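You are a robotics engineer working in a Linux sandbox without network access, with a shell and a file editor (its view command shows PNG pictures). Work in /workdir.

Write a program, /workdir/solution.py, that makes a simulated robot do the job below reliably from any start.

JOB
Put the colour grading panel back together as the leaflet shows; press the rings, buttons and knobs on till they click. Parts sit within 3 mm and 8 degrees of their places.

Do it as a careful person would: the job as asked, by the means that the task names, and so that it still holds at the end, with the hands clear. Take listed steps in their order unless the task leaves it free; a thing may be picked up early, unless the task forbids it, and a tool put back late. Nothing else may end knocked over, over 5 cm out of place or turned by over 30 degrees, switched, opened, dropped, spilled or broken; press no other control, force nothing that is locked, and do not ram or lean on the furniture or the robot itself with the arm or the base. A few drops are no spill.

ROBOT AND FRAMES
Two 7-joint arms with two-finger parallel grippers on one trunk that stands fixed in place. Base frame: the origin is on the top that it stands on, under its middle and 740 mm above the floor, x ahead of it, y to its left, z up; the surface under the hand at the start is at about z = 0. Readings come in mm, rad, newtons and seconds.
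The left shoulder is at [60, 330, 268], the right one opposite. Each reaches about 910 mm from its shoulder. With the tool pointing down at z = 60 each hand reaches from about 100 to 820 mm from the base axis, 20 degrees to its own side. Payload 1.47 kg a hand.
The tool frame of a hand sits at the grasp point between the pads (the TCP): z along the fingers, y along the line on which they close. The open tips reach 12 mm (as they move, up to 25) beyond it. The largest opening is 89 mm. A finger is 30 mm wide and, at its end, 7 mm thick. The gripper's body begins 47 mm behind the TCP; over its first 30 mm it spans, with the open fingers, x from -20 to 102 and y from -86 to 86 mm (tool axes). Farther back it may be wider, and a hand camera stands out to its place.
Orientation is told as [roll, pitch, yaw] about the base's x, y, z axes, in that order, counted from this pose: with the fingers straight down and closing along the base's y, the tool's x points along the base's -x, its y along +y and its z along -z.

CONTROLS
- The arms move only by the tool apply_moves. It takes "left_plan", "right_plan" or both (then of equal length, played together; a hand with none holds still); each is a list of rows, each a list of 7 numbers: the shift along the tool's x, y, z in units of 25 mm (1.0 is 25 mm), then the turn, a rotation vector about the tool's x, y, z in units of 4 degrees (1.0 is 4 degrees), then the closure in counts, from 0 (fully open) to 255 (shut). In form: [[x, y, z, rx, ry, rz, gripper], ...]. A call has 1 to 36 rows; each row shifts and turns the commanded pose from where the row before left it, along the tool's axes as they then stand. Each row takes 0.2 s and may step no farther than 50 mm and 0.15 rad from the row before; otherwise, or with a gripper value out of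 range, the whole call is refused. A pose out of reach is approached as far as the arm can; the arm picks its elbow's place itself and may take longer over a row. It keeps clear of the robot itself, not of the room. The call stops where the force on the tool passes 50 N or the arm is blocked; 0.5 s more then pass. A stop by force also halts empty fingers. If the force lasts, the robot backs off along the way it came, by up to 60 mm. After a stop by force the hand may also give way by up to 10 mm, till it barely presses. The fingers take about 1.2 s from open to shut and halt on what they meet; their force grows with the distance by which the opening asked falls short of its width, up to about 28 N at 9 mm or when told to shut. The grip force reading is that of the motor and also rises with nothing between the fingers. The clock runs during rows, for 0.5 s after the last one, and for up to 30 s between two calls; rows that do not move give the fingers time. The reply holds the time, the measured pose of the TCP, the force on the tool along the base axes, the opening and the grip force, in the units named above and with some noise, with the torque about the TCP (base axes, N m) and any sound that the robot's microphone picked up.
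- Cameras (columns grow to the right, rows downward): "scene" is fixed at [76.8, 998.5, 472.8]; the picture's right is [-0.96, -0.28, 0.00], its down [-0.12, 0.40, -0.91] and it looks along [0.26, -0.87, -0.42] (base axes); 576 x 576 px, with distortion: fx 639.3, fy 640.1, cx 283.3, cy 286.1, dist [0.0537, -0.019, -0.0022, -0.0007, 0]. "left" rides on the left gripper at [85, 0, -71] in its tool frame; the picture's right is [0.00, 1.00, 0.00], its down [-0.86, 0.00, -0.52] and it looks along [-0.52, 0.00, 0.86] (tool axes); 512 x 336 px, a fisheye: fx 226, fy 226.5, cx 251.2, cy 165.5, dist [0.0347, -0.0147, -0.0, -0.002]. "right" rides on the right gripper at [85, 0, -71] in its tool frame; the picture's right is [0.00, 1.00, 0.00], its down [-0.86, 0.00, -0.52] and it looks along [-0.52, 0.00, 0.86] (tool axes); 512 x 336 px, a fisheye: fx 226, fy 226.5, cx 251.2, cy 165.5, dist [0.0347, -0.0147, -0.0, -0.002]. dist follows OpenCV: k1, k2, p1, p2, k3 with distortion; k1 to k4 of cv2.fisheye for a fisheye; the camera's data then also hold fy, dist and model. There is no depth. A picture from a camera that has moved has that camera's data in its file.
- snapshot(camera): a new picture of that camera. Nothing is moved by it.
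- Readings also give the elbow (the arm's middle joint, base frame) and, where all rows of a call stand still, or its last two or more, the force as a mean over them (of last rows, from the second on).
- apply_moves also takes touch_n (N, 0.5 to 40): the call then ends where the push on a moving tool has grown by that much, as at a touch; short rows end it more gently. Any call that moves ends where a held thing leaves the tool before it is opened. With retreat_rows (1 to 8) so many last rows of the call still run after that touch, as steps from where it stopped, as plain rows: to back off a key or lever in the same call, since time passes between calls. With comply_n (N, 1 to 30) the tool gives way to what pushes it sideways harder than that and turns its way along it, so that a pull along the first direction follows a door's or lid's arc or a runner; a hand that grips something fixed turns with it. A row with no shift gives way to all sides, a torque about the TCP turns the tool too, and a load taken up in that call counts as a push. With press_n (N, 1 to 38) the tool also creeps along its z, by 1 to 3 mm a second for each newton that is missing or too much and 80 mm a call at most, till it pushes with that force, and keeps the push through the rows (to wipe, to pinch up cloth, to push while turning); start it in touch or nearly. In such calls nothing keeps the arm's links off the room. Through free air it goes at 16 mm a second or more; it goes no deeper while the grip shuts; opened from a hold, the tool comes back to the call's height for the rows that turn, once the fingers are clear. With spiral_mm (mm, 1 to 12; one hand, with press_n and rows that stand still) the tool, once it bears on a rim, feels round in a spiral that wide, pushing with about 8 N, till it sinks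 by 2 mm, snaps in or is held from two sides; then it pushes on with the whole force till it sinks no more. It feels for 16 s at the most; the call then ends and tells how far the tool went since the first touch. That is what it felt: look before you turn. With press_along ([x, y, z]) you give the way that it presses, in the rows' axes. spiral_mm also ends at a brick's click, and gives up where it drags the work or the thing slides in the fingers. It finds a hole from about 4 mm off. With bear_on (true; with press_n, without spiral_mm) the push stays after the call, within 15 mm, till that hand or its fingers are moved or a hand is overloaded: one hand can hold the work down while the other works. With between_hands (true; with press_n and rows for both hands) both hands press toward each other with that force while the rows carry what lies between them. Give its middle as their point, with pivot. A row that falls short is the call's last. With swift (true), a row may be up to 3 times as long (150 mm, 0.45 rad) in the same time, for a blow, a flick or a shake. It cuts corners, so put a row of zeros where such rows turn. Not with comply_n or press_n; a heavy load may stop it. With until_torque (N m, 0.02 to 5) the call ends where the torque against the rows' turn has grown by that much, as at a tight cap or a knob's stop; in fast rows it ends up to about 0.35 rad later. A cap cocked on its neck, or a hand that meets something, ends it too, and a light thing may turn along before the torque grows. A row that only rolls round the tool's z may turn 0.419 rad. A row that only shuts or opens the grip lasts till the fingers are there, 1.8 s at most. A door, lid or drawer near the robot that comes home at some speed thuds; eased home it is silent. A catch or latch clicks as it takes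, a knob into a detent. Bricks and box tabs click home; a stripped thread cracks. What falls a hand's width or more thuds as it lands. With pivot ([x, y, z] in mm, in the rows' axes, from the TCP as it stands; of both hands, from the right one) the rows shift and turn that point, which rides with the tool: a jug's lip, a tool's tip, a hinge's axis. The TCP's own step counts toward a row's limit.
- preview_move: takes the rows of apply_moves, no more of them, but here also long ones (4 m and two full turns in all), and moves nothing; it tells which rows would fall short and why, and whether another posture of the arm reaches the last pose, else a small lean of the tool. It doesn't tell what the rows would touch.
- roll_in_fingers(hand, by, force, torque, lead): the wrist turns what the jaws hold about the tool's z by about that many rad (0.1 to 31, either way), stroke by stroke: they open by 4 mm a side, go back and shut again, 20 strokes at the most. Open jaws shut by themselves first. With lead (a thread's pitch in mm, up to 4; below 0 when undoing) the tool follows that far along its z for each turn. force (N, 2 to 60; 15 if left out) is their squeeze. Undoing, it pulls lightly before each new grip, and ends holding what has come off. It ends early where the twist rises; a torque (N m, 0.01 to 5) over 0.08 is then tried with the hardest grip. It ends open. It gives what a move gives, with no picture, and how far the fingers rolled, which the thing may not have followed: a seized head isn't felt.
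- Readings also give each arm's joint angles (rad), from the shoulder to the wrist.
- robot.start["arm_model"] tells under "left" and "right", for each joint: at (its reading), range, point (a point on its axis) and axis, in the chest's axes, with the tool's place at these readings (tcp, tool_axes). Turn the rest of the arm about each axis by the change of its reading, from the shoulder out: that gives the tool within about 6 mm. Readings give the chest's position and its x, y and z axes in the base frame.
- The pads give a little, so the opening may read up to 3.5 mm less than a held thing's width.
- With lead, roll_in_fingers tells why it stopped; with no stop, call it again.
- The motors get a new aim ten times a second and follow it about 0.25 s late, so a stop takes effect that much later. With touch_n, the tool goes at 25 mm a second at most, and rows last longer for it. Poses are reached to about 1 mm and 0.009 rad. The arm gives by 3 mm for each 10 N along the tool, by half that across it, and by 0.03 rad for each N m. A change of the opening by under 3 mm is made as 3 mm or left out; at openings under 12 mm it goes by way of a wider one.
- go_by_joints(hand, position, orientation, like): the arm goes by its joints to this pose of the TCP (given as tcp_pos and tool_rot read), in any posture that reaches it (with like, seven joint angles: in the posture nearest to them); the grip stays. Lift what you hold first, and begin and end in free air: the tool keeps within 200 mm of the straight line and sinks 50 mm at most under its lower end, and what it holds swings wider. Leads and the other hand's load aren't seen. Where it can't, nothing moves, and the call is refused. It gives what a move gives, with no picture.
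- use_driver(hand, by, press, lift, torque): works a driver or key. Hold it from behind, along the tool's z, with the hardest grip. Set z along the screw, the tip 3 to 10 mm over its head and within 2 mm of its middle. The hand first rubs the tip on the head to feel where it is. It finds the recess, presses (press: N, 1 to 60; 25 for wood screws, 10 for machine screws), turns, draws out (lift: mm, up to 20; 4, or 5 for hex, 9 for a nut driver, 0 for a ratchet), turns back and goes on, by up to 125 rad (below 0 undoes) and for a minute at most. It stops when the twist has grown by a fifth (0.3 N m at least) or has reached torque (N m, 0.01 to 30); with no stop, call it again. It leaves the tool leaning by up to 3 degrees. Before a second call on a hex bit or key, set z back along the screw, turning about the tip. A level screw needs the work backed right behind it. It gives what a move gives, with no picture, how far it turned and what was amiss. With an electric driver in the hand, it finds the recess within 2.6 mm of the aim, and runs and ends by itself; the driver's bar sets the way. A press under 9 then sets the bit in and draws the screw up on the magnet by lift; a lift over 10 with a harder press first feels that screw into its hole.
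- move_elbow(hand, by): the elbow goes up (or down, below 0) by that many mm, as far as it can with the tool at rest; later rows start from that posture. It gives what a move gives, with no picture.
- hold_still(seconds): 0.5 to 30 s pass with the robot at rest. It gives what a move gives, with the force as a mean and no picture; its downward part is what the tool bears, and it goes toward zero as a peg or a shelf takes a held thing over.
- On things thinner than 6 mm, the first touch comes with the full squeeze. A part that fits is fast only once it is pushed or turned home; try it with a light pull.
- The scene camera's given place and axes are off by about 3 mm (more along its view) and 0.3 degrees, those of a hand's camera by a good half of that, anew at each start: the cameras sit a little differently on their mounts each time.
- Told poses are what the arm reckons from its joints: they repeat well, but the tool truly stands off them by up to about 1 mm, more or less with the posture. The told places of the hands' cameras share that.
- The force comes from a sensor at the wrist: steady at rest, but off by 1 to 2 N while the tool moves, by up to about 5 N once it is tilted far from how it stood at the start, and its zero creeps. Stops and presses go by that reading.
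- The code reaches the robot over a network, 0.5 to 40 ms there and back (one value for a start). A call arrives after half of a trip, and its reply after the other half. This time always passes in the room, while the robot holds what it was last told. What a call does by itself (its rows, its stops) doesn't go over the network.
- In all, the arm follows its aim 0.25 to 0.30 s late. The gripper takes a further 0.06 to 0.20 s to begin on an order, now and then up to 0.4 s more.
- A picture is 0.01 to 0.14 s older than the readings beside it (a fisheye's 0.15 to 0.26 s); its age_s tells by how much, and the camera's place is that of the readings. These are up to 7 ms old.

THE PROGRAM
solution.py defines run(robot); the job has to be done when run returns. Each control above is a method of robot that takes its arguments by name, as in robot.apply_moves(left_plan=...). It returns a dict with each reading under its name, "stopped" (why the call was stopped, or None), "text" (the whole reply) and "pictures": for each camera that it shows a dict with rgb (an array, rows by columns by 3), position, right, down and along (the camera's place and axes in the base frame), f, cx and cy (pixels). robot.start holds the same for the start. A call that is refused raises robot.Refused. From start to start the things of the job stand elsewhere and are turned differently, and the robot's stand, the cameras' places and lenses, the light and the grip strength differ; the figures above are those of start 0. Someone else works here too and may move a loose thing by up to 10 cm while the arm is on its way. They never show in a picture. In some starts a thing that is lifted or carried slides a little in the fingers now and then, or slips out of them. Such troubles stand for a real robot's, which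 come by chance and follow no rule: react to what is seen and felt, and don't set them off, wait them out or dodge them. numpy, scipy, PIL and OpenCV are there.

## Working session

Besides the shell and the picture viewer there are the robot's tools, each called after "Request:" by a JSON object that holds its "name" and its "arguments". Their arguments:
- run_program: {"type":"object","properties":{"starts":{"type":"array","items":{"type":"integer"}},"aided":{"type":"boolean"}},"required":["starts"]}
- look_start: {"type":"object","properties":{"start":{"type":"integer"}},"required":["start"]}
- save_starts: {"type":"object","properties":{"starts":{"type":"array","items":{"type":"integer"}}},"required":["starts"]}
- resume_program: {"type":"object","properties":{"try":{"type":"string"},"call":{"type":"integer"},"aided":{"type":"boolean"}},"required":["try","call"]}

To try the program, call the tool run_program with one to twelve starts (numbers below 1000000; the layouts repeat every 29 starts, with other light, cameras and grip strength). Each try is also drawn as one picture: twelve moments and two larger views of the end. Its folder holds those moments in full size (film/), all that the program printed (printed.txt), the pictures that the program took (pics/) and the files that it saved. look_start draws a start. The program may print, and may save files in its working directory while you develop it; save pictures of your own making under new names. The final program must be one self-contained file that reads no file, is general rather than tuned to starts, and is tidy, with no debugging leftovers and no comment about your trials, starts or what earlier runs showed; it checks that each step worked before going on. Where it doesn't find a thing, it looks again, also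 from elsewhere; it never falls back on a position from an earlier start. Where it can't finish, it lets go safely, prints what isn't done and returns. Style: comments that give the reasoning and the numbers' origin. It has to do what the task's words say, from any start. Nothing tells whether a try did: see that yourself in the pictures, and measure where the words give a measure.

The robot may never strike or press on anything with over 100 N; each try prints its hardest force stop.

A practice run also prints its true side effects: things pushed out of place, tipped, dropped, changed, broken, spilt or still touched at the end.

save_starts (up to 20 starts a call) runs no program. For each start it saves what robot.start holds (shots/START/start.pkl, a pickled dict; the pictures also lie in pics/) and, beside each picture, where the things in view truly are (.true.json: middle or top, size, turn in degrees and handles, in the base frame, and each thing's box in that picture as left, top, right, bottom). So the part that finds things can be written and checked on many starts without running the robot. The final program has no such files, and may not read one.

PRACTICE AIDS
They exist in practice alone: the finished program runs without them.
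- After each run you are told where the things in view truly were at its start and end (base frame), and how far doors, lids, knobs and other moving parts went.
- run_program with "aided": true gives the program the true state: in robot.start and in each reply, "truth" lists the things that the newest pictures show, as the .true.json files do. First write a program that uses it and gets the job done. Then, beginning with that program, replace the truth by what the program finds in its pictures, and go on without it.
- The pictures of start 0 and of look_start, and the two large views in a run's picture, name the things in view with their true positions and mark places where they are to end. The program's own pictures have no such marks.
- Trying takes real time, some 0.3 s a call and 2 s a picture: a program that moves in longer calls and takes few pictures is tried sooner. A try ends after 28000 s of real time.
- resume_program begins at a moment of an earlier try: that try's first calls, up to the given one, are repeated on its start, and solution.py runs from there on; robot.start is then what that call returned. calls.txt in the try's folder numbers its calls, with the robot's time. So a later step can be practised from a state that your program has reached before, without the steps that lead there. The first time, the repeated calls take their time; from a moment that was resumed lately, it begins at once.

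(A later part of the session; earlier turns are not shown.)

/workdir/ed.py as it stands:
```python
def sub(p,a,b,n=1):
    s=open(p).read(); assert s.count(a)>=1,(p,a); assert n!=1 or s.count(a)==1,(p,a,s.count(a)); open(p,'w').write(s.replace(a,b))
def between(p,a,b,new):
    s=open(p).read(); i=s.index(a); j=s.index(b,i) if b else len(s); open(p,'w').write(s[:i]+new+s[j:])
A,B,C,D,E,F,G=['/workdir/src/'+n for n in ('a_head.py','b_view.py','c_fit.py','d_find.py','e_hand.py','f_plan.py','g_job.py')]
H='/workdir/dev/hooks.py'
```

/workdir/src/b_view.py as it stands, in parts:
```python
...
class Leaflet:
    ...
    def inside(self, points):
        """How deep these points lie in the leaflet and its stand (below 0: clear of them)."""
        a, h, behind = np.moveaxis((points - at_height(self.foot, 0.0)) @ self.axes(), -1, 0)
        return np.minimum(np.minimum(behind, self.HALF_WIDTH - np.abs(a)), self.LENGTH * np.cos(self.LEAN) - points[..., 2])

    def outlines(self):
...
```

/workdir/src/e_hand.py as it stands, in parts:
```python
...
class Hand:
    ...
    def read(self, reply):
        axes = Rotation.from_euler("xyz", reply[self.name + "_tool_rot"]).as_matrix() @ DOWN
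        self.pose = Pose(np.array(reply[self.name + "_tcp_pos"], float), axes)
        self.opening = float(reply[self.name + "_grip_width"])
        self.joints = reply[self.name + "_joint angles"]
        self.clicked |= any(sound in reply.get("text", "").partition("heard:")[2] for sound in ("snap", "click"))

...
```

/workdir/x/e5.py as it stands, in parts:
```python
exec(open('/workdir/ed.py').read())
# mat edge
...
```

```bash
cd /workdir; cat src/c_fit.py src/d_find.py
```

```text
# ---------------------------------------------------------------- fitting a part to pictures
# A white button on the grey table differs from it by its edges alone, so all parts are found by
# laying their edges over the pictures, in every pose in which they can rest.
BINS = 12       # directions of an edge, 15 degrees each
NEUTRAL = 0.3   # an edge weaker than this counts against a pose


def polygon_edges(points, face, pieces, printed):
    """Rows of (point, tangent, the normals of the two faces that meet there, length) round a
    level outline that runs anticlockwise."""
    rows = []
    for a, b in zip(points, np.roll(points, -1, 0)):
        wall = face if printed else unit(np.cross(b - a, UP))
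        for t in (np.arange(pieces) + 0.5) / pieces:
            rows.append(np.r_[a + (b - a) * t, unit(b - a), face, wall, norm(b - a) / pieces])
    return rows


def regular(sides, half_width, z, phase=0.0):
    """The corners of a regular polygon whose sides lie half_width from its middle."""
    angles = phase + (2 * np.arange(sides) + 1) * np.pi / sides
    return np.array([level(a) * half_width / np.cos(np.pi / sides) + UP * z for a in angles])


def model_edges(kind, colour):
    wide, high = SIZE[kind]
    sides, pieces = {"button": (4, 5), "knob": (20, 1), "ring": (32, 1)}[kind]
    rows = [row for s in (1, -1) for row in polygon_edges(regular(sides, wide, s * high), s * UP, pieces, False)]
    if kind == "ring":
        rows += polygon_edges(regular(24, RING_BORE, high), UP, 1, True)
        # From below, the recess for the collar shows, and the bore at its bottom.
        rows += polygon_edges(regular(24, POSTS["ring"][0], -high), -UP, 1, True)
        rows += polygon_edges(regular(24, RING_BORE, high - 1.5), -UP, 1, True)
    elif kind == "knob":
        rows += polygon_edges(regular(8, 3.2, -high), -UP, 1, True)
    else:
        for a in np.arange(4) * np.pi / 2:
            rows += [np.r_[(level(a) + level(a + np.pi / 2)) * wide + UP * z, UP, level(a), level(a + np.pi / 2), 4]
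                     for z in (-4, 0, 4)]
        rows += polygon_edges(regular(4, 4.3, -high), -UP, 2, True)
        # The printed signs: a square, a diamond, a dot and a cross.
        cross = np.vstack([np.array([[5, -1.3, high], [5, 1.3, high], [1.3, 1.3, high]]) @ turn(UP * a).T
                           for a in np.arange(4) * np.pi / 2])
        sign = {"white": regular(4, 3.6, high), "yellow": regular(4, 3.2, high, np.pi / 4),
                "red": regular(8, 4.4, high), "green": cross}[colour]
        rows += polygon_edges(sign, UP, max(8 // len(sign), 1), True)
    return np.array(rows)


def visible_edges(kind, edges, middles, axes, eye):
    """For many poses at once: points on the part's edges, their tangents and their weights
    (the length that each stands for, 0 where it is hidden)."""
    wide, high = SIZE[kind]
    sight = unit(eye - middles)
    if kind == "ball":
        across = unit(np.cross(sight, [1.0, 0, 0]))[:, None]
        other = np.cross(sight[:, None], across)
        angles = (np.arange(32) * np.pi / 16)[:, None]
        # The outline of a near ball is a smaller circle, in front of its middle.
        near = (wide / norm(eye - middles))[:, None, None]
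        spokes = np.cos(angles) * across + np.sin(angles) * other
        points = middles[:, None] + wide * (np.sqrt(1 - near ** 2) * spokes + near * sight[:, None])
        return points, np.cross(sight[:, None], spokes), np.full(points.shape[:2], wide * np.pi / 16)
    points, tangents, first, second = (edges[:, i:i + 3] @ axes.transpose(0, 2, 1) for i in (0, 3, 6, 9))
    points = points + middles[:, None]
    rays = unit(eye - points)
    facing = np.maximum((first * rays).sum(-1), (second * rays).sum(-1))
    weights = edges[:, 12] * np.clip(facing / 0.25, 0, 1)
    if kind != "button":
        axis = axes[:, None, :, 2]
        side = unit(np.cross(axis, sight[:, None])) * wide
        line = middles[:, None] + axis * np.linspace(-0.8, 0.8, 5)[:, None] * high
        points = np.concatenate([points, line + side, line - side], 1)
        tangents = np.concatenate([tangents, np.repeat(axis, 10, 1)], 1)
        weights = np.concatenate([weights, np.full((len(axes), 10), 0.4 * high)], 1)
    return points, tangents, weights


def edge_strengths(colours, seen, pixel):
    """How clearly an edge of each direction shows (0 to 1) in a patch in which a pixel of the
    picture covers this many cells. The cameras blur colour more than brightness, so each is
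    taken at its own scale."""
    grey = colours @ np.float32([0.3, 0.59, 0.11])
    light = cv2.GaussianBlur(grey, (0, 0), 4 * pixel)[..., None] + 20
    angles = np.arange(BINS, dtype=np.float32)[:, None, None] * np.pi / BINS
    c, s = np.cos(angles), np.sin(angles)
    missing = 1.0
    for channels, fine, wide, least in ((grey, 0.65, 3.5, 0.006), (colours[..., ::2] - grey[..., None], 0.8, 6.0, 0.014)):
        smooth = cv2.GaussianBlur(channels, (0, 0), fine * pixel)
        down, right = (np.atleast_3d(cv2.Sobel(smooth, cv2.CV_32F, dx, 1 - dx)) * np.float32(pixel / 8) / light
                       for dx in (0, 1))
        dd, rr, dr = (down * down).sum(-1), (right * right).sum(-1), (down * right).sum(-1)
        grain = np.sqrt(np.median((dd + rr)[seen])) if seen.any() else 1.0
        slopes = np.sqrt(np.maximum(dd * c * c + rr * s * s + 2 * dr * c * s, 0))
        # Shadows fall off slowly and edges quickly: what stands above the local mean is edge.
        broad = cv2.GaussianBlur(np.sqrt(dd + rr), (0, 0), wide * pixel)
        crest = cv2.dilate(np.sqrt(dd + rr), np.ones((2 * int(1.5 * fine * pixel + 0.5) + 1,) * 2, np.uint8))
        slopes = np.maximum(slopes - 0.6 * np.roll(slopes, BINS // 2, 0), 0)
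        clear = np.maximum(crest - 0.7 * broad, 0) ** 2
        missing = missing * (1 - clear / (clear + max(2.2 * grain, least) ** 2) * (slopes / (crest + 1e-9)) ** 2)
    return (1 - missing).astype(np.float32)


class Patch:
    """The edges that one view shows on a plane through a part. frame holds the plane's axes."""
    STEP = 0.5

    def __init__(self, view, origin, frame, radius, cover=()):
        self.origin, self.frame, self.eye = origin, frame, view.eye
        self.half = int(radius / self.STEP)
        points = grid(origin - (frame[:, 0] + frame[:, 1]) * self.half * self.STEP,
                      frame[:, 0] * self.STEP, frame[:, 1] * self.STEP, *[2 * self.half + 1] * 2)
        mask = view.clear.copy()
        for outline in cover:
            view.paint_out(mask, outline)
        colours, seen = view.sample(points, mask)
        distance = norm(self.eye - origin)
        slant = abs(unit(self.eye - origin) @ frame[:, 2])
        pixel = distance / view.focal[0] / np.sqrt(slant)
        strengths = edge_strengths(colours, seen, pixel / self.STEP)
        # The mat's rim runs straight through the whole patch; an edge along it tells nothing.
        lines = np.maximum(np.median(strengths, 1, keepdims=True), np.median(strengths, 2, keepdims=True))
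        trust = cv2.erode(seen.astype(np.uint8), np.ones((5, 5), np.uint8)) * np.clip(1.3 - 3 * lines, 0, 1)
        self.trust = (trust * slant / max(pixel, 0.7)).astype(np.float32)
        self.gain = (strengths - NEUTRAL) * self.trust

    def cells(self, kind, edges, middles, axes):
        """Where the edges of these poses fall: direction bin, row, column, and their weights."""
        points, tangents, weights = visible_edges(kind, edges, middles, axes, self.eye)
        eye = (self.eye - self.origin) @ self.frame
        rays, tangents = (points - self.eye) @ self.frame, tangents @ self.frame
        spots = (eye[:2] - rays[..., :2] * (eye[2] / rays[..., 2:])) / self.STEP + self.half
        flat = tangents[..., :2] - rays[..., :2] * (tangents[..., 2:] / rays[..., 2:])
        bins = np.rint(np.arctan2(-flat[..., 0], flat[..., 1]) * BINS / np.pi).astype(int) % BINS
        return bins, spots[..., 0], spots[..., 1], weights * np.minimum(norm(flat), 1)

    def read(self, layers, bins, rows, columns, weights):
        size = 2 * self.half + 1
        rows = np.clip(rows, 0, size - 1) + bins * size
        values = cv2.remap(layers.reshape(-1, size), columns.astype(np.float32), rows.astype(np.float32),
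                           cv2.INTER_LINEAR)
        return (values * weights).sum(1)

    def soften(self, mm):
        """The gains, spread so that an edge this far off still scores."""
        reach = np.ones((2 * int(mm / self.STEP) + 1,) * 2, np.uint8)
        return np.array([cv2.GaussianBlur(cv2.dilate(layer, reach), (0, 0), mm / self.STEP) for layer in self.gain])


def attitudes(kind, leaning):
    """The ways a part may stand, about 15 degrees apart: on its faces, and if leaning, all others."""
    if kind == "ball":
        return np.eye(3)[None]
    tilts = np.arange(0, 181, 15) if leaning else np.array([0, 90, 180])
    found = []
    # Nearly on its rim, a ring looks too much like a piece of the panel's or the mat's edge.
    for tilt in np.radians(tilts[np.abs(tilts - 90) > 15] if kind == "ring" and leaning else tilts):
        count = max(1, round(24 * np.sin(tilt)))
        square = kind == "button" and (leaning or count == 1)
        for toward, spin in itertools.product(np.arange(count) * 2 * np.pi / count, range(6 if square else 1)):
            found.append(turn(UP * toward) @ turn([0, tilt, 0]) @ turn(UP * spin * np.pi / 12))
    return np.array(found)


def unsteadiness(kind, axes):
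    """The angle by which these poses are off resting on a face (or on a knob's side)."""
    up = np.abs(axes[:, 2, :])
    if kind == "ball":
        return np.zeros(len(axes))
    nearest = up.max(1) if kind == "button" else np.maximum(up[:, 2], norm(up[:, :2]))
    return np.arccos(np.minimum(nearest, 1))


def climb(judge, middles, axes, spreads, rng):
    """Improves each pose by rounds of small random changes; spreads holds (mm, rad) per round."""
    count, tries = len(middles), 60
    for mm, rad in spreads:
        steps = rng.normal(size=(count, tries, 6)) * np.repeat([mm, rad], 3)
        steps[:, 0] = 0
        turns = Rotation.from_rotvec(steps[..., 3:].reshape(-1, 3)).as_matrix().reshape(count, tries, 3, 3)
        scores = judge((middles[:, None] + steps[..., :3]).reshape(-1, 3),
                       (turns @ axes[:, None]).reshape(-1, 3, 3)).reshape(count, tries)
        best = np.take_along_axis(steps, np.argsort(-scores)[:, :6, None], 1).mean(1)
        middles, axes = middles + best[:, :3], Rotation.from_rotvec(best[:, 3:]).as_matrix() @ axes
    return middles, axes


def refine(kind, edges, patches, middles, axes, prior):
    """Climbs from rough poses to the best near each. Returns middles, axes, scores, and the
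    share of the greatest possible score that each reaches."""
    rng = np.random.default_rng(0)

    def scores(layers, m, a):
        return sum(p.read(layer, *p.cells(kind, edges, m, a)) for p, layer in zip(patches, layers))

    sharp = [p.gain for p in patches]
    for layers, spreads in (([p.soften(0.6) for p in patches], [(1.0, 0.09)] * 3 + [(0.6, 0.06)] * 2),
                            (sharp, [(0.45, 0.045)] * 3 + [(0.25, 0.025)] * 3 + [(0.12, 0.012)] * 2)):
        middles, axes = climb(lambda m, a: scores(layers, m, a) + prior(m, a), middles, axes, spreads, rng)
    total = scores(sharp, middles, axes) + prior(middles, axes)
    return middles, axes, total, total / (scores([p.trust for p in patches], middles, axes) + 20)


def differ(kind, first, second):
    """Whether two poses are quite different ones, as far as a grip is concerned."""
    if norm(first[0] - second[0]) > 4:
        return True
    if kind == "ball":
        return False
    cosines = first[1].T @ second[1]
    return cosines[2, 2] < np.cos(0.3) or (kind == "button" and np.abs(cosines[0, :2]).max() < np.cos(0.25))


def fit_part(kind, colour, guess, slack, views, ground):
    """The pose in which a part within slack of guess fits the views best.
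    ground is the Ground that it rests on."""
    wide, high = SIZE[kind]
    edges = None if kind == "ball" else model_edges(kind, colour)
    frame = ground.mat.axes()
    floors = ground.levels_near(kind, guess, slack + wide + 3)
    origin = at_height(guess, np.mean(floors) + high)
    cover = ground.cover(floors[0] == PANEL_TOP)
    patches = [Patch(view, origin, frame, slack + 1.6 * wide + 14, cover) for view in views]
    may_lean = len(floors) > 1 or ground.panel.outside(guess) < slack + wide

    # All attitudes at all places on a 1.5 mm grid. A shift of the part shifts its outline alike.
    all_axes = attitudes(kind, may_lean)
    cells = int(slack / 1.5)
    shifts = (np.moveaxis(np.indices((2 * cells + 1,) * 2), 0, -1) - cells) * 1.5 @ frame[:, :2].T
    windows = [sliding_window_view(np.pad(p.soften(0.8), ((0, 0), (3 * cells,) * 2, (3 * cells,) * 2)),
                                   (6 * cells + 1,) * 2, (1, 2))[..., ::3, ::3] for p in patches]
    rough = []
    for floor in floors:
        axes = all_axes if floor == floors[0] else all_axes[unsteadiness(kind, all_axes) < 0.01]
        middles = at_height(np.tile(guess[:2], (len(axes), 1)), floor + reach_along(kind, axes, UP))
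        score = np.zeros((len(axes), *shifts.shape[:2]), np.float32)
        for patch, window in zip(patches, windows):
            bins, rows, columns, weights = patch.cells(kind, edges, middles, axes)
            rows, columns = (np.clip(np.rint(i).astype(int), 0, 2 * patch.half) for i in (rows, columns))
            for k in range(bins.shape[1]):
                score += window[bins[:, k], rows[:, k], columns[:, k]] * weights[:, k, None, None].astype(np.float32)
        score = score.reshape(len(axes), -1)
        middles = middles + shifts.reshape(-1, 3)[score.argmax(1)]
        rough += zip(score.max(1) + 0.3 * ground.likelihood(kind, middles, axes, len(views)), middles, axes)

    starts = []
    for _, *pose in sorted(rough, key=lambda r: -r[0])[:150]:
        if len(starts) < (1 if kind == "ball" else 8) and all(differ(kind, pose, other) for other in starts):
            starts.append(pose)
    middles, axes, totals, shares = refine(kind, edges, patches, *map(np.array, zip(*starts)),
                                           lambda m, a: ground.likelihood(kind, m, a, len(views)))
    best = totals.argmax()
    rivals = [totals[i] for i in range(len(totals)) if differ(kind, (middles[best], axes[best]), (middles[i], axes[i]))]
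    return ground.settle(Part(kind, colour, middles[best], np.eye(3) if kind == "ball" else axes[best], totals[best],
                              shares[best], totals[best] - max(rivals, default=0.0), list(views)))


def line_of_sight(part):
    """The direction from a fitted part to the camera that saw it best."""
    return unit(max(part.views, key=lambda view: view.sharpness(part.middle)).eye - part.middle)


def perch(first, second):
    """Two fits from different sides, each set on the ground, disagree about a part that lies on top
    of something. Returns the point where their lines of sight cross, or None if they don't."""
< truncated lines 266-282 >
...       """A ball below the panel stays 22 mm from its side, so a nearer one lies on its edge."""
        return self.panel.outside(middles) < (10 if kind == "ball" else 0)

    def levels_near(self, kind, point, radius):
        """The heights, rising, of the surfaces on which a part within radius may rest."""
        if self.on_panel(kind, point):
            return [PANEL_TOP]
        outside = self.mat.outside(point)
        return [0.0] * bool(outside > -radius) + [MAT_TOP] * bool(outside < radius)

    def cover(self, on_panel):
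        """The outlines of what can hide a part or be taken for one: the leaflet and, for parts
        beside it, the panel."""
        tiles = [corners([u, v, MAT_TOP - PANEL_TOP], [u + PANEL_HALF[0] / 2, v + PANEL_HALF[1], 0])
                 for u in np.arange(-2, 2) * PANEL_HALF[0] / 2 for v in (-PANEL_HALF[1], 0) if not on_panel]
        return self.leaflet.outlines() + [self.panel.place(tile[:, :2], tile[:, 2]) for tile in tiles]

    def resting(self, kind, middles, axes):
        """For each pose: the height above its support, and its angle off standing flat (0 where
        it may lean), under whichever way of resting suits it best."""
        low = middles[:, 2] - reach_along(kind, axes, UP)
        rim, wall, tilt = self.mat.outside(middles), self.panel.outside(middles), unsteadiness(kind, axes)
        # Nothing stays on the mat with its middle much beyond the rim, and a ball on the table
        # comes no nearer to it than 18 mm.
        gap = low - np.select([self.on_panel(kind, middles), rim < (12 if kind == "ball" else 4)], [PANEL_TOP, MAT_TOP])
        if kind == "ball":
            return gap, tilt, np.zeros(len(gap), bool)
        # Leaning on the mat's rim, a part has its foot on the table; leaning on the panel's side,
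        # on the mat. On the panel it may be propped up by a stem.
        reach = SIZE[kind][0] + 7
        propped_gap = np.select([wall < 0, wall < reach], [np.minimum(gap, 0) + np.maximum(gap - 10, 0), gap], low)
        may_lean = ((rim > -1) & (rim < reach)) | (wall < reach)
        leans = may_lean & ((propped_gap / 0.8) ** 2 + 3 < (gap / 0.8) ** 2 + (tilt / 0.035) ** 2)
        return np.where(leans, propped_gap, gap), np.where(leans, 0, tilt), leans

    def likelihood(self, kind, middles, axes, weight):
        """0 for poses that rest flat, below 0 for those that lean, hover or sink in."""
        gap, tilt, leans = self.resting(kind, middles, axes)
        return -0.6 * weight * (np.minimum((gap / 0.8) ** 2, 25) + np.minimum((tilt / 0.035) ** 2, 25) + 3 * leans)

    def settle(self, part):
        """Sets a fitted part exactly on its support. Pictures tell its distance least well, so it
        slides along the steepest line of sight."""
        gap, tilt, leans = (value[0] for value in self.resting(part.kind, part.middle[None], part.axes[None]))
        if not leans and 0 < tilt < 0.12:
            up = part.axes[2]
            if part.kind == "button" or abs(up[2]) > 0.7:
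                face = np.eye(3)[np.abs(up).argmax()] * np.sign(up)
            else:
                face = unit(up * [1, 1, 0])
            part.axes = turn(swing(part.axes @ face, UP)) @ part.axes
            gap = self.resting(part.kind, part.middle[None], part.axes[None])[0][0]
        if abs(gap) < 5 or part.kind == "ball":
            sight = line_of_sight(part)
            part.middle = part.middle - sight * gap / sight[2]
        return part


# ---------------------------------------------------------------- finding the parts


def samples_round(middle, radii, views):
    """The colours that the views show on level rings round this point."""
    points = middle + np.array([[level(a) * r for a in np.arange(24) * np.pi / 12] for r in radii])
    return np.vstack([colours[seen] for colours, seen in (view.sample(points) for view in views)])


def colour_at(middle, radii, views, names):
    """The colour on rings round this point: one of the named hues, "pale", or None for anything else."""
    colours = samples_round(middle, radii, views)
    if len(colours) < 12:
        return None
    hue, saturation = hue_and_saturation(colours)
    # The mat and the brass stands have the orange ball's hue, but are duller than 0.55.
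    vivid = (saturation > np.where((hue > 12) & (hue < 44), 0.58, 0.38)) & (colours.max(1) > 35)
    for name in sorted(set(names) & set(HUES)):
        if np.mean(vivid & (np.abs(wrap(np.radians(hue - HUES[name]))) < np.radians(20))) > 0.4:
            return name
    return "pale" if np.mean((saturation < 0.2) & (colours.mean(1) > 60)) > 0.5 else None


def kinds_for(shape, colour):
    """The (kind, colour) of the job's parts that a round spot of this shape and colour can be."""
    names = ("white", "silver") if colour == "pale" else (colour,)
    kinds = ("button", "knob") if shape == "small" else (shape,)
    return [(kind, c) for kind in kinds for c in names if c in KIT[kind]]


def round_spots(views, ground, on_panel):
    """Places where the views show a roughly round outline of a part's size: (score, shape, point)."""
    chart = Chart(1.5, 0.0)
    inside = ground.panel.outside(chart.points) < 0
    floor = np.where(ground.mat.outside(chart.points) < 0, MAT_TOP, 0.0)
    # The outline that shows best lies about 15 mm above the support.
    chart.points[..., 2] = 15 + (PANEL_TOP if on_panel else cv2.GaussianBlur(floor, (0, 0), 8))
    shapes = {"small": (10.3,), "sign": (3.6,), "ball": (23.0,), "ring": (RING_BORE, 29.0)}
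    totals = {shape: np.zeros(floor.shape, np.float32) for shape in shapes}
    weights = np.full(floor.shape, 0.03, np.float32)
    for view in views:
        centre = ((view.eye[:2] - chart.LOW) / chart.step).astype(int)
        reach = int(1.3 * view.eye[2] / chart.step)
        window = tuple(slice(max(c - reach, 0), c + reach) for c in centre)
        points = chart.points[window]
        mask = view.clear.copy()
        for outline in ground.cover(on_panel):
            view.paint_out(mask, outline)
        colours, seen = view.sample(points, mask)
        seen = cv2.erode(seen.astype(np.uint8), np.ones((3, 3), np.uint8))
        strengths = edge_strengths(colours, seen > 0, view.eye[2] / view.focal[0] / chart.step) * seen
        strengths = [cv2.dilate(layer, np.ones((3, 3), np.uint8)) for layer in strengths]
        weight = (view.steepness(points) ** 5 * cv2.blur(seen.astype(np.float32), (15, 15)) ** 3).astype(np.float32)
        weights[window] += weight
        for shape, radii in shapes.items():
            arcs = np.array([sum(np.roll(strengths[k % BINS], np.rint(-level(k * np.pi / BINS)[:2] * r / chart.step)
                                         .astype(int), (0, 1)) for r in radii) for k in range(2 * BINS)]) / len(radii)
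            # Two parallel lines are no part: the weaker directions count most.
            across = (arcs[:BINS] + arcs[BINS:]).reshape(4, 3, *seen.shape).mean(1) / 2
            totals[shape][window] += weight * cv2.dilate((across.mean(0) + across.min(0)) / 2, np.ones((3, 3), np.uint8))
    allowed = (inside == on_panel) & (ground.leaflet.inside(at_height(chart.points, 0.0)) < 0)
    for base, radius in [(b, 68) for b in BASES.values()] + [(np.zeros(2), 55)]:
        allowed &= norm(chart.points[..., :2] - base) > radius
    # A white button's black sign often shows better than its outline.
    totals["small"] = np.maximum(totals["small"], (totals["small"] + cv2.dilate(totals.pop("sign"), None)) / 2)
    spots = []
    for shape in totals:
        score = cv2.GaussianBlur(totals[shape] / weights, (0, 0), 1.2) * allowed
        peaks = (score == cv2.dilate(score, np.ones((17, 17), np.uint8))) & (score > 0.24)
        spots += [(score[i], shape, chart.points[i]) for i in zip(*np.nonzero(peaks))]
    return sorted(spots, key=lambda spot: -spot[0])[:70]


def best_views(views, point, count):
    """The views that show this point most sharply, without a finger in the way."""
    round_it = point + np.array([[level(a) * 12 for a in np.arange(8) * np.pi / 4]])
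    rated = [(view.sharpness(point) * view.sample(round_it)[1].mean() ** 2, i) for i, view in enumerate(views)]
    best = sorted(rated, reverse=True)[:count]
    return [views[i] for rating, i in best if rating > max(0.25, 0.45 * best[0][0])]


def identify(shape, point, slack, views, room):
    """The part at this point, of whichever kind that the panel still lacks fits best, or None."""
    radii, names = ((8.0, 14.0), KIT["ball"]) if shape == "ball" else ((6.0, 7.0), KIT["button"] + KIT["knob"])
    colour = "pale" if shape == "ring" else colour_at(point, radii, views[:1], names)
    fits = [fit_part(*sort, point, slack, views, room) for sort in kinds_for(shape, colour) if room.empty_seats(*sort)]
    if not fits:
        return None
    best, *others = sorted(fits, key=lambda part: -part.score)
    best.lead = min([best.lead] + [best.score - other.score for other in others])
    return best


def least_share(part, room, from_afar=False):
    """The share from which a fit counts as a part. Real ones reach 0.2 to 0.5; stems, collars and
    labels 0.12. A pale part on the grey table is fainter, and so is a small one from afar."""
    if room.panel.outside(part.middle) < 0:
        return 0.15
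    faint = part.colour not in HUES and room.mat.outside(part.middle) > -15 and room.panel.outside(part.middle) > 30
    return 0.11 - 0.15 * faint - 0.15 * (from_afar and SIZE[part.kind][0] < 20)


def overlap(first, second):
    """Whether two parts would take up the same room. A ring has room for a ball in its well."""
    if {first.kind, second.kind} == {"ball", "ring"} and SEATED["ball"] in (first.middle[2], second.middle[2]):
        return False
    return norm(first.middle - second.middle) < 0.8 * (SIZE[first.kind][0] + SIZE[second.kind][0])


def spots_by_panel(panel):
    """A ring that has fallen against the panel's side isn't round from above, so its shape is tried
    all along there."""
    return [(0.3, "ring", at_height(panel.place(uv), 30.0))
            for uv in box_points(-PANEL_HALF - 14, PANEL_HALF + 14, 22) if (np.abs(uv) > PANEL_HALF + 13).any()]


def find_parts(spots, views, room):
    """All that looks like a part at these spots, the clearest first. From this far a faint one may
    be nothing, or another kind; a closer look decides."""
    found, known = [], room.seated()
    for roundness, shape, point in spots:
        certain = [part for part in found if part.share > 0.15 and (shape == "small" or part.kind in ("ball", "ring"))]
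        certain += [part for part in known if (shape, part.kind) != ("ring", "ball")]
        if any(norm((point - part.middle)[:2]) < SIZE[part.kind][0] + 4 for part in certain):
            continue
        near = best_views(views, point, 3)
        part = identify(shape, point, 7.5 if shape == "small" else 12, near, room) if near else None
        if part and max(roundness, roundness + part.share) > 0.3 and part.share > least_share(part, room, True):
            part.promise = roundness + part.share
            found.append(part)
    kept = []
    for part in sorted(found, key=lambda p: -p.promise * SIZE[p.kind][0] ** 0.5):
        if not any(overlap(part, other) for other in [*known, *kept]):
            kept.append(part)
    return sorted(kept, key=lambda p: -p.promise)


def find_stands(views, room):
    """Round things on the mat that are no parts."""
    return [point for roundness, shape, point in round_spots(views, room, False)
            if shape == "small" and roundness > 0.3 and room.mat.outside(point) < -15
            and all(part.distance(point) > 12 for part in room.loose)]


def end_contrast(part, view):
    """Of the part's end that faces this view: which end it is (1 top, -1 bottom, as fitted), how
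    well it shows, and its darkest and brightest spot near the middle over the brightness round them."""
    facing = unit(view.eye - part.middle) @ part.axes[:, 2]
    end = 1 if facing > 0 else -1
    face = grid(np.array([-8.0, -8.0, end * SIZE[part.kind][1]]), np.array([0.5, 0, 0]), np.array([0, 0.5, 0]), 33, 33)
    points = part.middle + face @ part.axes.T
    colours, seen = view.sample(points)
    grey, radius = cv2.blur(colours.mean(-1), (3, 3)) + 5, norm(face[..., :2])
    spots = grey[radius < 2.3] / np.median(grey[(radius > 6) & (radius < 8)])
    return end, abs(facing) * view.sharpness(part.middle) * seen[radius < 6].all(), spots.min(), spots.max()


def turn_top_out(part):
    """Decides which end of a knob or button is its top, since their outlines don't tell: the
    bottom has a dark hole. Returns whether a view showed an end well enough."""
    if part.kind in ("ball", "ring"):
        return True
    end, quality, darkest, brightest = max((end_contrast(part, view) for view in part.views), key=lambda e: e[1])
    if part.kind == "knob":
        is_top = darkest > 0.78
    elif part.colour in ("red", "green"):
        is_top = brightest * darkest > 1
    else:
        # The black sign is darker than the hole, into which the pale walls throw light.
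        is_top = darkest < 0.3 or (darkest < 0.55 and end > 0)
    if quality > 0.3 and is_top != (end > 0):
        part.axes = part.axes * [1, -1, -1]
    return quality > 0.45


def fit_held(held, view):
    """Where the held part sits between the fingers now, in the tool's frame, or None if it isn't
    to be seen. One view hardly tells a shift across the pads from one along them; its weight pulls
    it along them, so that is the looser tie."""
    tool = Pose(view.tcp, view.tool)
    expected = tool.carries(held)
    edges = None if held.kind == "ball" else model_edges(held.kind, held.colour)
    patch = Patch(view, expected.middle, view.tool, 2 * SIZE[held.kind][0] + 25)

    def prior(middles, axes):
        shift = (middles - expected.middle) @ view.tool / [0.8, 0.4, 3.0]
        spin = Rotation.from_matrix(axes @ expected.axes.T).as_rotvec() @ view.tool / [0.015, 0.06, 0.015]
        return -0.8 * (np.log1p(shift ** 2).sum(1) + np.log1p(spin ** 2).sum(1)) - (shift[:, 1] ** 2) / 2

    starts = [(expected.middle + view.tool[:, 2] * slide, turn(view.tool[:, 1] * pitch) @ expected.axes)
              for slide in (-2, 0, 3, 6) for pitch in (-0.3, 0, 0.3)]
    middles, axes, totals, shares = refine(held.kind, edges, [patch], *map(np.array, zip(*starts)), prior)
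    best = totals.argmax()
    return tool.holds(held.moved(middles[best], axes[best])) if shares[best] > 0.05 else None


def has_slid(held, view):
    """Whether the part has clearly shifted or tilted between the fingers since it was taken."""
    seen = fit_held(held, view)
    if seen is None:
        return False
    across_sight = norm(np.cross(seen.middle - held.middle, unit(held.middle - CAMERA)))
    # A well centres its ball by itself.
    return across_sight > 6 if held.kind == "ball" else across_sight > 2.8 or norm(seen.axes[:2, 2]) > 0.25
```

```bash
cd /workdir; cat > x/tidy1.py <<'EOF'
exec(open('/workdir/ed.py').read())
sub(B,"""        return np.minimum(np.minimum(behind, self.HALF_WIDTH - np.abs(a)), self.LENGTH * np.cos(self.LEAN) - points[..., 2])
""","""        below_top = self.LENGTH * np.cos(self.LEAN) - points[..., 2]
        return np.minimum(np.minimum(behind, self.HALF_WIDTH - np.abs(a)), below_top)
""")
sub(C,"""    for channels, fine, wide, least in ((grey, 0.65, 3.5, 0.006), (colours[..., ::2] - grey[..., None], 0.8, 6.0, 0.014)):
""","""    tints = colours[..., ::2] - grey[..., None]
    for channels, fine, wide, least in ((grey, 0.65, 3.5, 0.006), (tints, 0.8, 6.0, 0.014)):
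""")
sub(D,"""            totals[shape][window] += weight * cv2.dilate((across.mean(0) + across.min(0)) / 2, np.ones((3, 3), np.uint8))
""","""            roundness = (across.mean(0) + across.min(0)) / 2
            totals[shape][window] += weight * cv2.dilate(roundness, np.ones((3, 3), np.uint8))
""")
sub(D,"finding the parts\n\n\ndef","finding the parts\ndef")
EOF
python3 x/tidy1.py; cat src/e_hand.py src/f_plan.py
```

```text
# ---------------------------------------------------------------- moving a hand
OPEN = 89.0


class Trouble(Exception):
    """A step didn't work out; the job looks again and tries anew."""


class NoWay(Trouble):
    """An arm can't get to any of the poses that would do."""

    def __init__(self, hand):
        super().__init__(f"the {hand.name} hand finds no way there")
        self.hand = hand


class Missing(Trouble):
    """A part isn't where it should be; it was last seen at place."""

    def __init__(self, part, place, how):
        super().__init__(f"the {part.colour} {part.kind} {how}")
        self.place = place


class Hand:
    def __init__(self, robot, name):
        self.robot, self.name, self.base = robot, name, BASES[name]
        self.side = np.sign(self.base[1])
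        self.camera = Camera()
        self.closure = 0
        self.held = None       # the part between the fingers, in the tool's frame
        self.parked = False
        self.clicked = False   # a click was heard since this was last cleared
        self.read(robot.start)
        # Rows count from the commanded pose, which is never told, so it is tracked here.
        self.aim = self.pose

    def read(self, reply):
        axes = Rotation.from_euler("xyz", reply[self.name + "_tool_rot"]).as_matrix() @ DOWN
        self.pose = Pose(np.array(reply[self.name + "_tcp_pos"], float), axes)
        self.opening = float(reply[self.name + "_grip_width"])
        self.joints = reply[self.name + "_joint angles"]
        self.clicked |= any(sound in reply.get("text", "").partition("heard:")[2] for sound in ("snap", "click"))

    def radius(self, point):
        return norm(point[..., :2] - self.base)

    def outward(self, pose):
        """The yaw at which the camera is on the side away from the arm's base."""
        return heading(pose.back(WRIST).point[:2] - self.base) + np.pi

    def twist(self, pose):
        """How far the last joint is turned from its middle in this pose, about."""
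        return wrap(yaw_and_lean(pose.axes)[0] - self.outward(pose))

    def strain(self, pose):
        """A cost for poses near the arm's limits, None beyond them. The wrist comes no nearer to the
        base's axis than 185 to 250 mm, by its height, and stays 195 to 725 mm from the shoulder (210 with
        the elbow turned inward); the last joint turns 3.05 rad either way. The preview has the last word."""
        wrist = pose.back(WRIST).point
        near, far, twist = self.radius(wrist), norm(wrist - at_height(self.base, 268.0)), abs(self.twist(pose))
        near -= np.clip(0.7 * (290 - wrist[2]), 0, 50)
        if near < 180 or far > 705:
            return None
        return (max(230 - near, 0) / 15 + max(205 - near, 0) / 4 + max(215 - far, 0) + max(far - 660, 0) / 30
                + 2 * max(twist - 1.7, 0) + 10 * max(twist - 2.6, 0))

    def wound_up(self):
        """Rows let the elbow drift sideways and the wrist flip over, till a joint meets its end.
        In the usual posture the arm lies in one upright plane, with joints 3 and 5 near 0."""
        return abs(self.joints[2]) > 1.0 or abs(self.joints[4]) > 1.7

    def facing_out(self, x, y, z):
        """The pose at this place on the hand's own side, pointing down, with the last joint in its middle."""
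        point = np.array([x, y * self.side, z], float)
        return Pose(point, attitude(self.outward(Pose(point, DOWN))))

    def unwind(self, pose):
        """Goes by the joints to a pose high over the table, into the usual posture. False if it can't."""
        usual = [-self.side * heading(pose.point[:2] - self.base), -0.5, 0, 2.3, 0, 1.3, self.side * self.twist(pose)]
        try:
            self.robot.go_by_joints(hand=self.name, position=pose.point.tolist(), like=[float(a) for a in usual],
                                    orientation=[0.0, 0.0, float(yaw_and_lean(pose.axes)[0])])
        except self.robot.Refused:
            return False
        self.play(self.still())
        return True

    def turning(self, pose):
        """How far the last joint has to turn to get to this pose."""
        return abs(self.twist(pose) - self.side * self.joints[6])

    def sweep(self, start, end, spacing=42):
        """Poses from start to end. The last joint turns the way that keeps it off its ends, and
        the wrist goes round the arm's base instead of across it."""
        (yaw0, lean0), (yaw1, lean1) = yaw_and_lean(start.axes), yaw_and_lean(end.axes)
        felt = self.outward(start) + self.side * self.joints[6]
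        yaw0 = felt + wrap(yaw0 - felt)
        yaw1 = self.outward(start) + wrap(self.outward(end) - self.outward(start)) + self.twist(end)
        near0, near1 = (self.radius(pose.back(WRIST).point) for pose in (start, end))
        count = int(max(norm(end.point - start.point) / spacing, (abs(yaw1 - yaw0) + norm(lean1 - lean0)) / 0.145)) + 1
        poses = []
        for t in np.arange(1, count + 1) / count:
            pose = Pose(start.point + (end.point - start.point) * t,
                        attitude(yaw0 + (yaw1 - yaw0) * t, lean0 + (lean1 - lean0) * t))
            spoke = pose.back(WRIST).point[:2] - self.base
            lack = min(235, near0 + (near1 - near0) * t) - norm(spoke)
            poses.append(pose.shifted(at_height(unit(spoke) * max(lack, 0), 0.0)))
        return poses

    def rows(self, poses, stride):
        """Rows through these poses, none longer than stride mm (None: one row to each pose)."""
        rows, last = [], self.aim
        for pose in poses:
            shift, spin = pose.point - last.point, rotvec(last.axes.T @ pose.axes)
            count = int(np.ceil(max(norm(shift) / stride, norm(spin) / 0.149) - 1e-4)) if stride else 1
            for i in range(count):
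                step = shift @ last.axes @ turn(spin * i / count)
                rows.append([*map(float, np.r_[step / 25, np.degrees(spin) / 4] / count), self.closure])
            last = pose
        return rows

    def still(self, count=1):
        return [[0.0] * 6 + [self.closure]] * count

    def can_follow(self, poses):
        thinned = poses[::-(len(poses) // 36 + 1)][::-1]
        try:
            reply = self.robot.preview_move(**{self.name + "_plan": self.rows(thinned, None)})
        except self.robot.Refused:
            return False
        return "short" not in reply["text"]

    def play(self, rows, **options):
        """One call. Unless told otherwise, the commanded pose is then taken to be the measured one."""
        self.parked = False
        reply = self.robot.apply_moves(**{self.name + "_plan": rows}, **options)
        self.read(reply)
        if self.held and "left the tool" in str(reply["stopped"]):
            # Empty fingers need 1.2 s to shut.
            self.read(self.robot.apply_moves(**{self.name + "_plan": self.still(6)}))
        self.aim = self.pose
        if self.held and self.opening < 4:
            part, self.held = self.held, None
            raise Missing(part, self.pose.point, "has slipped out of the fingers")
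        return reply

    def arrive(self, goal):
        """Readings scatter by 0.3 mm round the commanded pose: the mean of both is the best guess."""
        miss, spin = self.pose.point - goal.point, rotvec(goal.axes.T @ self.pose.axes)
        if norm(miss) < 1.2 and norm(spin) < 0.015:
            self.aim = Pose(goal.point + miss / 2, goal.axes @ turn(spin / 2))
        return norm(miss) < 4 and norm(spin) < 0.05

    def move(self, poses, exact=True):
        """Through free air. The still row at the end lets the arm and the camera catch up."""
        # A part that slips out keeps its speed, and a ball rolls on: 75 mm/s for it, 140 for others.
        stride = 45 if not self.held else 15 if self.held.kind == "ball" else 28
        rows = self.rows(poses, stride) + self.still()
        for first in range(0, len(rows), 36):
            stopped = self.play(rows[first:first + 36])["stopped"]
            if stopped and not self.held and "left the tool" in stopped:
                # Empty fingers have only come off what they touched.
                return self.move(poses[np.argmin([norm(p.point - self.pose.point) for p in poses]):], exact)
            if stopped:
                raise Trouble(f"the {self.name} hand was stopped: {stopped}")
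        if not self.arrive(poses[-1]) and exact:
            raise Trouble(f"the {self.name} hand fell short of its goal")

    def feel(self, goal, newtons=4.5, stride=4.0):
        """Creeps to the goal; True if it touched something or fell short. The force reading is off by
        up to 2 N while the tool moves, so a touch counts from twice that."""
        stride = max(stride, norm(goal.point - self.aim.point) / 35)
        reply = self.play(self.rows([goal], stride) or self.still(), touch_n=newtons)
        return bool(reply["stopped"]) or not self.arrive(goal)

    def work_in(self, newtons):
        """Feels round in a spiral for the way in and pushes the held part down."""
        self.play(self.still(2), press_n=newtons, spiral_mm=4)

    def press(self, newtons):
        """Pushes down until this force is reached. Arm and fingers give by 0.3 to 0.6 mm a newton
        and a stop comes 0.25 s late, so at 1 mm a row the force overshoots by 4 N at the most.
        The last row takes the load off at once."""
        rows = [[0.0, 0.0, mm / 25, 0.0, 0.0, 0.0, self.closure] for mm in [1] * int(0.6 * newtons + 6) + [-8]]
        self.play(rows, touch_n=newtons, retreat_rows=1)

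    def want_opening(self, mm):
        """The fingers go there with the next move. A count closes them by 0.352 mm."""
        if not self.held:
            self.closure = int(np.clip(round((89.3 - mm) / 0.352), 0, 255))

    def set_opening(self, mm):
        aim = self.aim
        self.want_opening(mm)
        self.play(self.still())
        self.arrive(aim)

    def look(self):
        picture = self.robot.snapshot(camera=self.name)["pictures"][self.name]
        return View(picture, self.pose.point, self.pose.axes, self.opening, self.camera)


# ---------------------------------------------------------------- planning
HOVER = 45.0      # how far before a grasp the hand stops to look
# The tool can pitch 62 degrees with its camera on the high side before its cable box meets the
# mat, and 25 the other way before the camera does.
PITCHES = np.radians([-25.0, 62.0])


@dataclass
class Seat:
    kind: str
    colour: str
    uv: tuple
    filled: bool = False
    clicked: bool = False      # its part was heard to click home
    hopeless: bool = False     # the whole table was searched for its part, in vain

    def part(self, panel):
        """The part as it sits here, clicked home."""
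        return Part(self.kind, self.colour, at_height(panel.place(self.uv), SEATED[self.kind]), panel.axes())


class Room(Ground):
    """The ground and all that stands on it."""

    def __init__(self, mat, panel, leaflet, seats):
        super().__init__(mat, panel, leaflet)
        self.seats = seats
        self.loose = []        # parts, and spots that may be parts
        self.stands = []       # where the balls' low brass stands are, or may be

    def seated(self):
        return [seat.part(self.panel) for seat in self.seats if seat.filled]

    def empty_seats(self, kind, colour):
        return [seat for seat in self.seats if (seat.kind, seat.colour) == (kind, colour) and not seat.filled]

    def cover(self, on_panel):
        return super().cover(on_panel) + [hull_points(part) for part in self.seated() if on_panel]

    def legible(self, pose):
        """How many labels the hand's camera sees from this pose: those between the fingers and the
        picture's top edge that no seated part hides."""
        outline = box_points([-1, -1], [1, 1], (0.4, 2)) * (LABELS[:, None, 2:] + 2.5)
        points = self.panel.place(LABELS[:, None, :2] + outline)
        x, y, _ = np.moveaxis((points - pose.point) @ pose.axes, -1, 0)
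        clear = (x > 10) & (x < 105) & (np.abs(y) < 120)
        rays = pose.place(CAMERA) - points
        for part, height in itertools.product(self.seated(), (6, 12, 17)):
            clear &= part.distance(points + rays * height / rays[..., 2:]) > 0.5
        return clear.all(1).sum()

    def posts(self):
        """Upright cylinders (place, radius, top): the arms' feet, the trunk, and the bare seats."""
        posts = [(base, *shape) for base in BASES.values() for shape in ((65, 16), (54, 330))]
        posts += [(np.zeros(2), 54, 600), (np.array([55.0, 0]), 42, 115)]
        posts += [(point[:2], 17, MAT_TOP + 5) for point in self.stands]
        return posts + [(self.panel.place(seat.uv)[:2], *POSTS[seat.kind]) for seat in self.seats if seat.kind in POSTS]

    def clearance(self, points, without=None):
        """The least distance from these points to anything, less how far its place may be off."""
        gaps = [points[:, 2], self.mat.distance(points) - 0.5, self.panel.distance(points) - 1,
                -self.leaflet.inside(points) - 3]
        low, high = points.min(0) - 60, points.max(0) + 60
        for place, radius, top in self.posts():
            if (low[:2] - radius < place).all() and (place < high[:2] + radius).all() and low[2] < top:
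                gaps.append(beyond(np.stack([norm(points[:, :2] - place) - radius, points[:, 2] - top], -1)) - 1)
        gaps += [part.distance(points) - 2 for part in self.loose + self.seated()
                 if part is not without and not part.doubtful and (low < part.middle).all() and (part.middle < high).all()]
        return np.min(gaps)

    def round_the_bumps(self, hand, poses):
        """This way, bent sideways. A ball that slips out over a flat top stays near; one that falls on
        another ball or on a collar is shot off, perhaps off the table."""
        bumps = np.array([part.middle for part in self.loose if part.kind == "ball"]
                         + list(self.panel.place(SEATS["ball"])))[:, :2]
        aside = unit(np.cross(UP, poses[-1].point - poses[0].point))
        bow = np.sin(np.pi * np.arange(1, len(poses) + 1) / len(poses))

        def bent(mm):
            return [pose.shifted(aside * mm * share) for pose, share in zip(poses, bow)]

        def risk(mm):
            if mm and any(strain is None or strain > 4 for strain in map(hand.strain, bent(mm))):
                return np.inf
            return abs(mm) / 130 + sum(np.exp(-(norm(bumps - pose.point[:2]) / 45) ** 4).sum() for pose in bent(mm))

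        return bent(min(range(-100, 101, 20), key=risk))

    def let_down(self, poses, shape):
        """This way, let down to 12 mm over whatever is below: how far a ball rolls off an edge grows
        with the height that it falls from. It still clears a ring that is put in its way."""
        def drop(pose):
            points, mm = pose.place(shape), 0
            while points[:, 2].min() - mm > MAT_TOP + 20 and self.clearance(points - UP * (mm + 4)) > 12:
                mm += 4
            return mm

        drops = [drop(pose) for pose in poses]
        return [pose.shifted(-UP * min(drops[max(i - 1, 0):i + 2])) for i, pose in enumerate(poses)]

    def route(self, hand, goal, opening):
        """A way from where the hand is: straight up, across at the lowest height that clears
        everything by 15 mm, and straight down. None if there is no such way."""
        shape = np.vstack([gripper_points(round(w)) for w in (opening, hand.opening)]
                          + ([hull_points(hand.held)] if hand.held else []))
        start, rolls = hand.aim, hand.held and hand.held.kind == "ball"
        across = hand.sweep(start, goal)
        if len(across) == 1 and norm((goal.point - start.point)[:2]) < 5:
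            return across
        for floor in range(70, 270, 15):
            ends = [pose.shifted(UP * max(floor - pose.place(shape)[:, 2].min(), 0)) for pose in (start, goal)]
            across = self.round_the_bumps(hand, hand.sweep(*ends, 14)) if rolls else hand.sweep(*ends)
            # Where an end itself is tight, as beside an arm's base, rising doesn't help.
            wanted = min([15] + [self.clearance(pose.shifted(UP * 60).place(shape)) - 4 for pose in ends])
            if all(self.clearance(pose.place(shape)) > wanted for pose in [ends[0]] + across):
                way = self.let_down([ends[0]] + across, shape) if rolls else [ends[0]] + across
                return way + [goal]
        return None


def cheapest(options, surcharge):
    """Yields the options, given as (cost, item), by rising cost. surcharge(item) adds to a cost, or
    rules the item out with None; it is slow, so it is asked only for those that come up."""
    heap = [(cost, i, False) for i, (cost, _) in enumerate(options)]
    heapq.heapify(heap)
    while heap:
        cost, i, final = heapq.heappop(heap)
        if final:
            yield options[i][1]
        elif (extra := surcharge(options[i][1])) is not None:
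            heapq.heappush(heap, (cost + extra, i, True))


def tightness(gap, caution=1):
    """The cost of passing this close to something."""
    return None if gap < 0.5 else 9 * caution * np.exp(-gap / (1.5 * caution))


def viewpoints(hand, room, target, offset, height):
    """Poses from which the camera sees the target from about offset beside straight above it."""
    outward = at_height(unit(target[:2] - hand.base), 0.0)
    yaw_now = yaw_and_lean(hand.aim.axes)[0]
    options = []
    for shift, turned, lean in itertools.product((0, -40, 25, 50, 80, 120, 160), range(12), (0, 0.25)):
        axes = attitude(yaw_now + turned * np.pi / 6, np.cross(UP, outward) * lean)
        pose = Pose(at_height(target + offset + outward * shift - axes @ CAMERA, height + 50 * lean), axes)
        # The camera sees from straight down to 52 degrees toward the fingers, which stand in
        # the way at the sides from 28 degrees on.
        x, y, z = (target - pose.place(CAMERA)) @ axes
        ahead, aside = np.degrees(np.arctan2([-x, abs(y)], z))
        strain = hand.strain(pose)
        if strain is not None and -1 < ahead < 50 and aside < (42 if ahead < 22 else 10):
            options.append((strain + abs(shift) / 25 + 0.7 * hand.turning(pose) + 2 * lean, pose))
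    return cheapest(options, lambda pose: tightness(room.clearance(pose.place(gripper_points(OPEN))) - 6))


@dataclass
class Grasp:
    pose: Pose
    width: float       # of the part, between the pads
    opening: float     # of the fingers on the way in
    direct: bool       # the part then sits in the fingers as it has to for its seat


def pinches(part, hand):
    """The ways to pinch a part: the closing direction, the width, where the pads bear (points from
    the part's middle, all in the base frame), and whether they meet it askew, on its edges."""
    wide, high = SIZE[part.kind]
    x, y, z = part.axes.T
    spread = np.array(list(itertools.product(np.linspace(-0.8, 0.8, 5), repeat=2)))
    if part.kind == "button":
        faces = [(x, y * wide, z * high), (y, x * wide, z * high), (z, x * wide, y * wide)]
    else:
        faces = [(z, x * wide * 0.8, y * wide * 0.8)] if part.kind == "knob" else []
        # A round part is borne along a line, a ball at a point; the pad has to reach 2.5 mm past them.
        first = unit(np.cross(z, UP)) if abs(z[2]) < 0.999 else level(yaw_and_lean(hand.aim.axes)[0] + np.pi / 2)
        for angle in np.arange(12) * np.pi / 12:
            across = turn(z * angle) @ first
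            faces.append((across, np.cross(z, across) * 3, z * (3 if part.kind == "ball" else high)))
    faces = [face for face in faces if abs(face[0][2]) < 0.55]
    # Beside an arm's base the hand may not get square to any face. The pads hold edges too.
    edges = [(across, np.cross(UP, across) * high, UP * high) for across in map(level, np.arange(12) * np.pi / 12)
             if wide < 20 and all(abs(across @ face[0]) < 0.99 for face in faces)]
    return [(across * sign, 2 * reach_along(part.kind, part.axes, across), spread @ sides, i >= len(faces))
            for i, (across, *sides) in enumerate(faces + edges) for sign in (1, -1)]


def setting_down(held):
    """How to pitch the tool to set a held part down as near upright as may be. Returns the pitch,
    the angle by which the part then has to tip over by itself, and how many more grasps it needs
    before it stands upright."""
    top = held.axes[:, 2]
    if held.kind == "ball":
        return 0.0, 0.0, 0
    if abs(top[1]) > 0.7:
        # Held by its top and bottom, it stays on its side; a button has to come down on a face.
        side = held.axes[:, 0]
        return (wrap(4 * np.arctan2(side[0], -side[2])) / 4 * (held.kind == "button")).clip(*PITCHES), 0.0, 1
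    upright = np.arctan2(top[0], -top[2])
    # Upright, a part falls back from up to 50 degrees; on its side, a button from 32 and a ring from 12.
    sideways = 0.1 if held.kind == "ring" else 0.42
    for wanted, most, more in [(upright, 0.62, 0)] + [(wrap(upright + s * np.pi / 2), sideways, 1) for s in (-1, 1)]:
        pitch = np.clip(wanted, *PITCHES)
        if abs(wanted - pitch) < most:
            return pitch, abs(wanted - pitch), more
    return 0.0, 0.0, 3


def pitched(yaw, pitch):
    return attitude(yaw) @ turn([0, pitch, 0])


def lowest(points, axes):
    """How far below the TCP the lowest of these points (tool frame) is."""
    return -(points @ axes[2]).min()


def grasps(hand, room, part, reaches_seat, failed):
    """The ways for this hand to take a part, the best first. failed holds grasps not to repeat."""
    options = []
    standing = part.tilt() < 0.02
    for across, width, bearing, askew in pinches(part, hand):
        down = unit(-UP + across * across[2])
        for pitch in np.radians([0, -10, 10, -20, 20, -27, 30, 40, 50, 60]):
            along = turn(across * pitch) @ down
            axes = np.column_stack([np.cross(across, along), across, along])
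            centred = Pose(part.middle - along * tip_reach(width), axes)
            strain = hand.strain(centred)
            if strain is None:
                continue
            held = centred.holds(part)
            down_pitch, tipping, more = setting_down(held)
            down_axes = pitched(0, down_pitch)
            cost = (strain + 0.5 * hand.turning(centred) + 3 * np.arccos(min(-along[2], 1)) + 7 * askew
                    + 6 * sum(np.trace(axes.T @ grasp.pose.axes) > 2.9 for grasp in failed))
            on_pad = bearing @ axes
            # depth: how far the tips reach past the part's middle. shift: of that middle, across the pads.
            for depth, shift in itertools.product((-2.0, 0.5, GRIP_DEPTH[part.kind], 5.0, 7.0), (0, -5, 5, -9, 9, -11.5, 11.5)):
                share = np.mean((np.abs(on_pad[:, 0] + shift) < 14) & (on_pad[:, 2] < depth - 0.5))
                if share < (0.99 if part.kind == "ball" else 0.4):
                    continue
                direct = (reaches_seat and depth == GRIP_DEPTH[part.kind] and abs(shift) < 6
                          and (part.kind == "ball" or (standing and pitch == 0 and not askew)))
                price = cost + 3 * (1 - share) + abs(shift) / 9
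                if not direct:
                    # The fall that is left when the pads' corners are down at the mat.
                    fall = lowest(np.array([[x - shift, 0, depth] for x in (-15, 15)]), down_axes) + 1.5
                    fall -= reach_along(part.kind, held.axes, down_axes[2])
                    price += 12 * (1 + more) + 5 * tipping + 0.7 * max(fall, 0) + abs(down_pitch)
                pose = centred.shifted(along * depth - axes[:, 0] * shift)
                options += [(price + extra, Grasp(pose, width, width + gap, direct)) for gap, extra in ((13, 0), (7, 2))]

    def surcharge(grasp):
        # The tips swing forward as they close.
        shape = np.vstack([gripper_points(round(w)) for w in (grasp.opening, grasp.width)])
        return tightness(min(room.clearance(grasp.pose.place(shape), part),
                             room.clearance(grasp.pose.back(HOVER).place(shape), part)), 1 + len(failed))

    return cheapest(options, surcharge)


def free_spots(hand, room, taker, goal):
    """Poses in which the hand sets what it holds down on the mat, with room all round and within easy
    reach of taker, on the way to goal. The best come first."""
    pitch = setting_down(hand.held)[0]
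    shape = np.vstack([gripper_points(round(hand.opening + gap)) for gap in (0, 14)])
    size = SIZE[hand.held.kind][0]
    options = []
    for uv in box_points(size + 25 - MAT_HALF, MAT_HALF - size - 25, 22):
        spot = room.mat.place(uv)
        free = min([room.panel.outside(spot)] + [norm((p.middle - spot)[:2]) - SIZE[p.kind][0] for p in room.loose]
                   + [norm((point - spot)[:2]) - 5 for point in room.stands]) - size
        if free < 22 or not all(240 < h.radius(spot) < 640 for h in (hand, taker)):
            continue
        cost = max(55 - free, 0) / 8 + (norm(spot - hand.pose.point) + norm(spot - goal)) / 300
        for yaw in np.arange(12) * np.pi / 6:
            axes = pitched(yaw, pitch)
            height = max(lowest(hull_points(hand.held), axes), lowest(shape, axes) + 1.5)
            pose = Pose(at_height(spot - axes @ hand.held.middle, MAT_TOP + height), axes)
            strain = hand.strain(pose)
            if strain is not None:
                options.append((cost + strain + 0.7 * hand.turning(pose), pose))
    return cheapest(options, lambda pose: tightness(room.clearance(pose.shifted(UP * 6).place(shape))))


def seatings(hand, room, seat):
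    """Poses in which the held part is home on its seat, the best first: those with the camera over
    the panel's labels."""
    goal = seat.part(room.panel)
    middle = hand.held.middle if hand.held else UP * 20
    yaw_now = yaw_and_lean(hand.aim.axes)[0]
    yaws = room.panel.yaw + np.arange(4) * np.pi / 2 if seat.kind == "button" else yaw_now + np.arange(18) * np.pi / 9
    options = []
    for axes in map(attitude, yaws):
        pose = Pose(goal.middle - axes @ middle, axes)
        strain = hand.strain(pose)
        if strain is not None:
            options.append((strain + 0.5 * hand.turning(pose) + 12 / (1 + room.legible(pose.shifted(UP * 28))), pose))
    return cheapest(options, lambda pose: tightness(-room.leaflet.inside(pose.place(BODY)).max() - 6))
```

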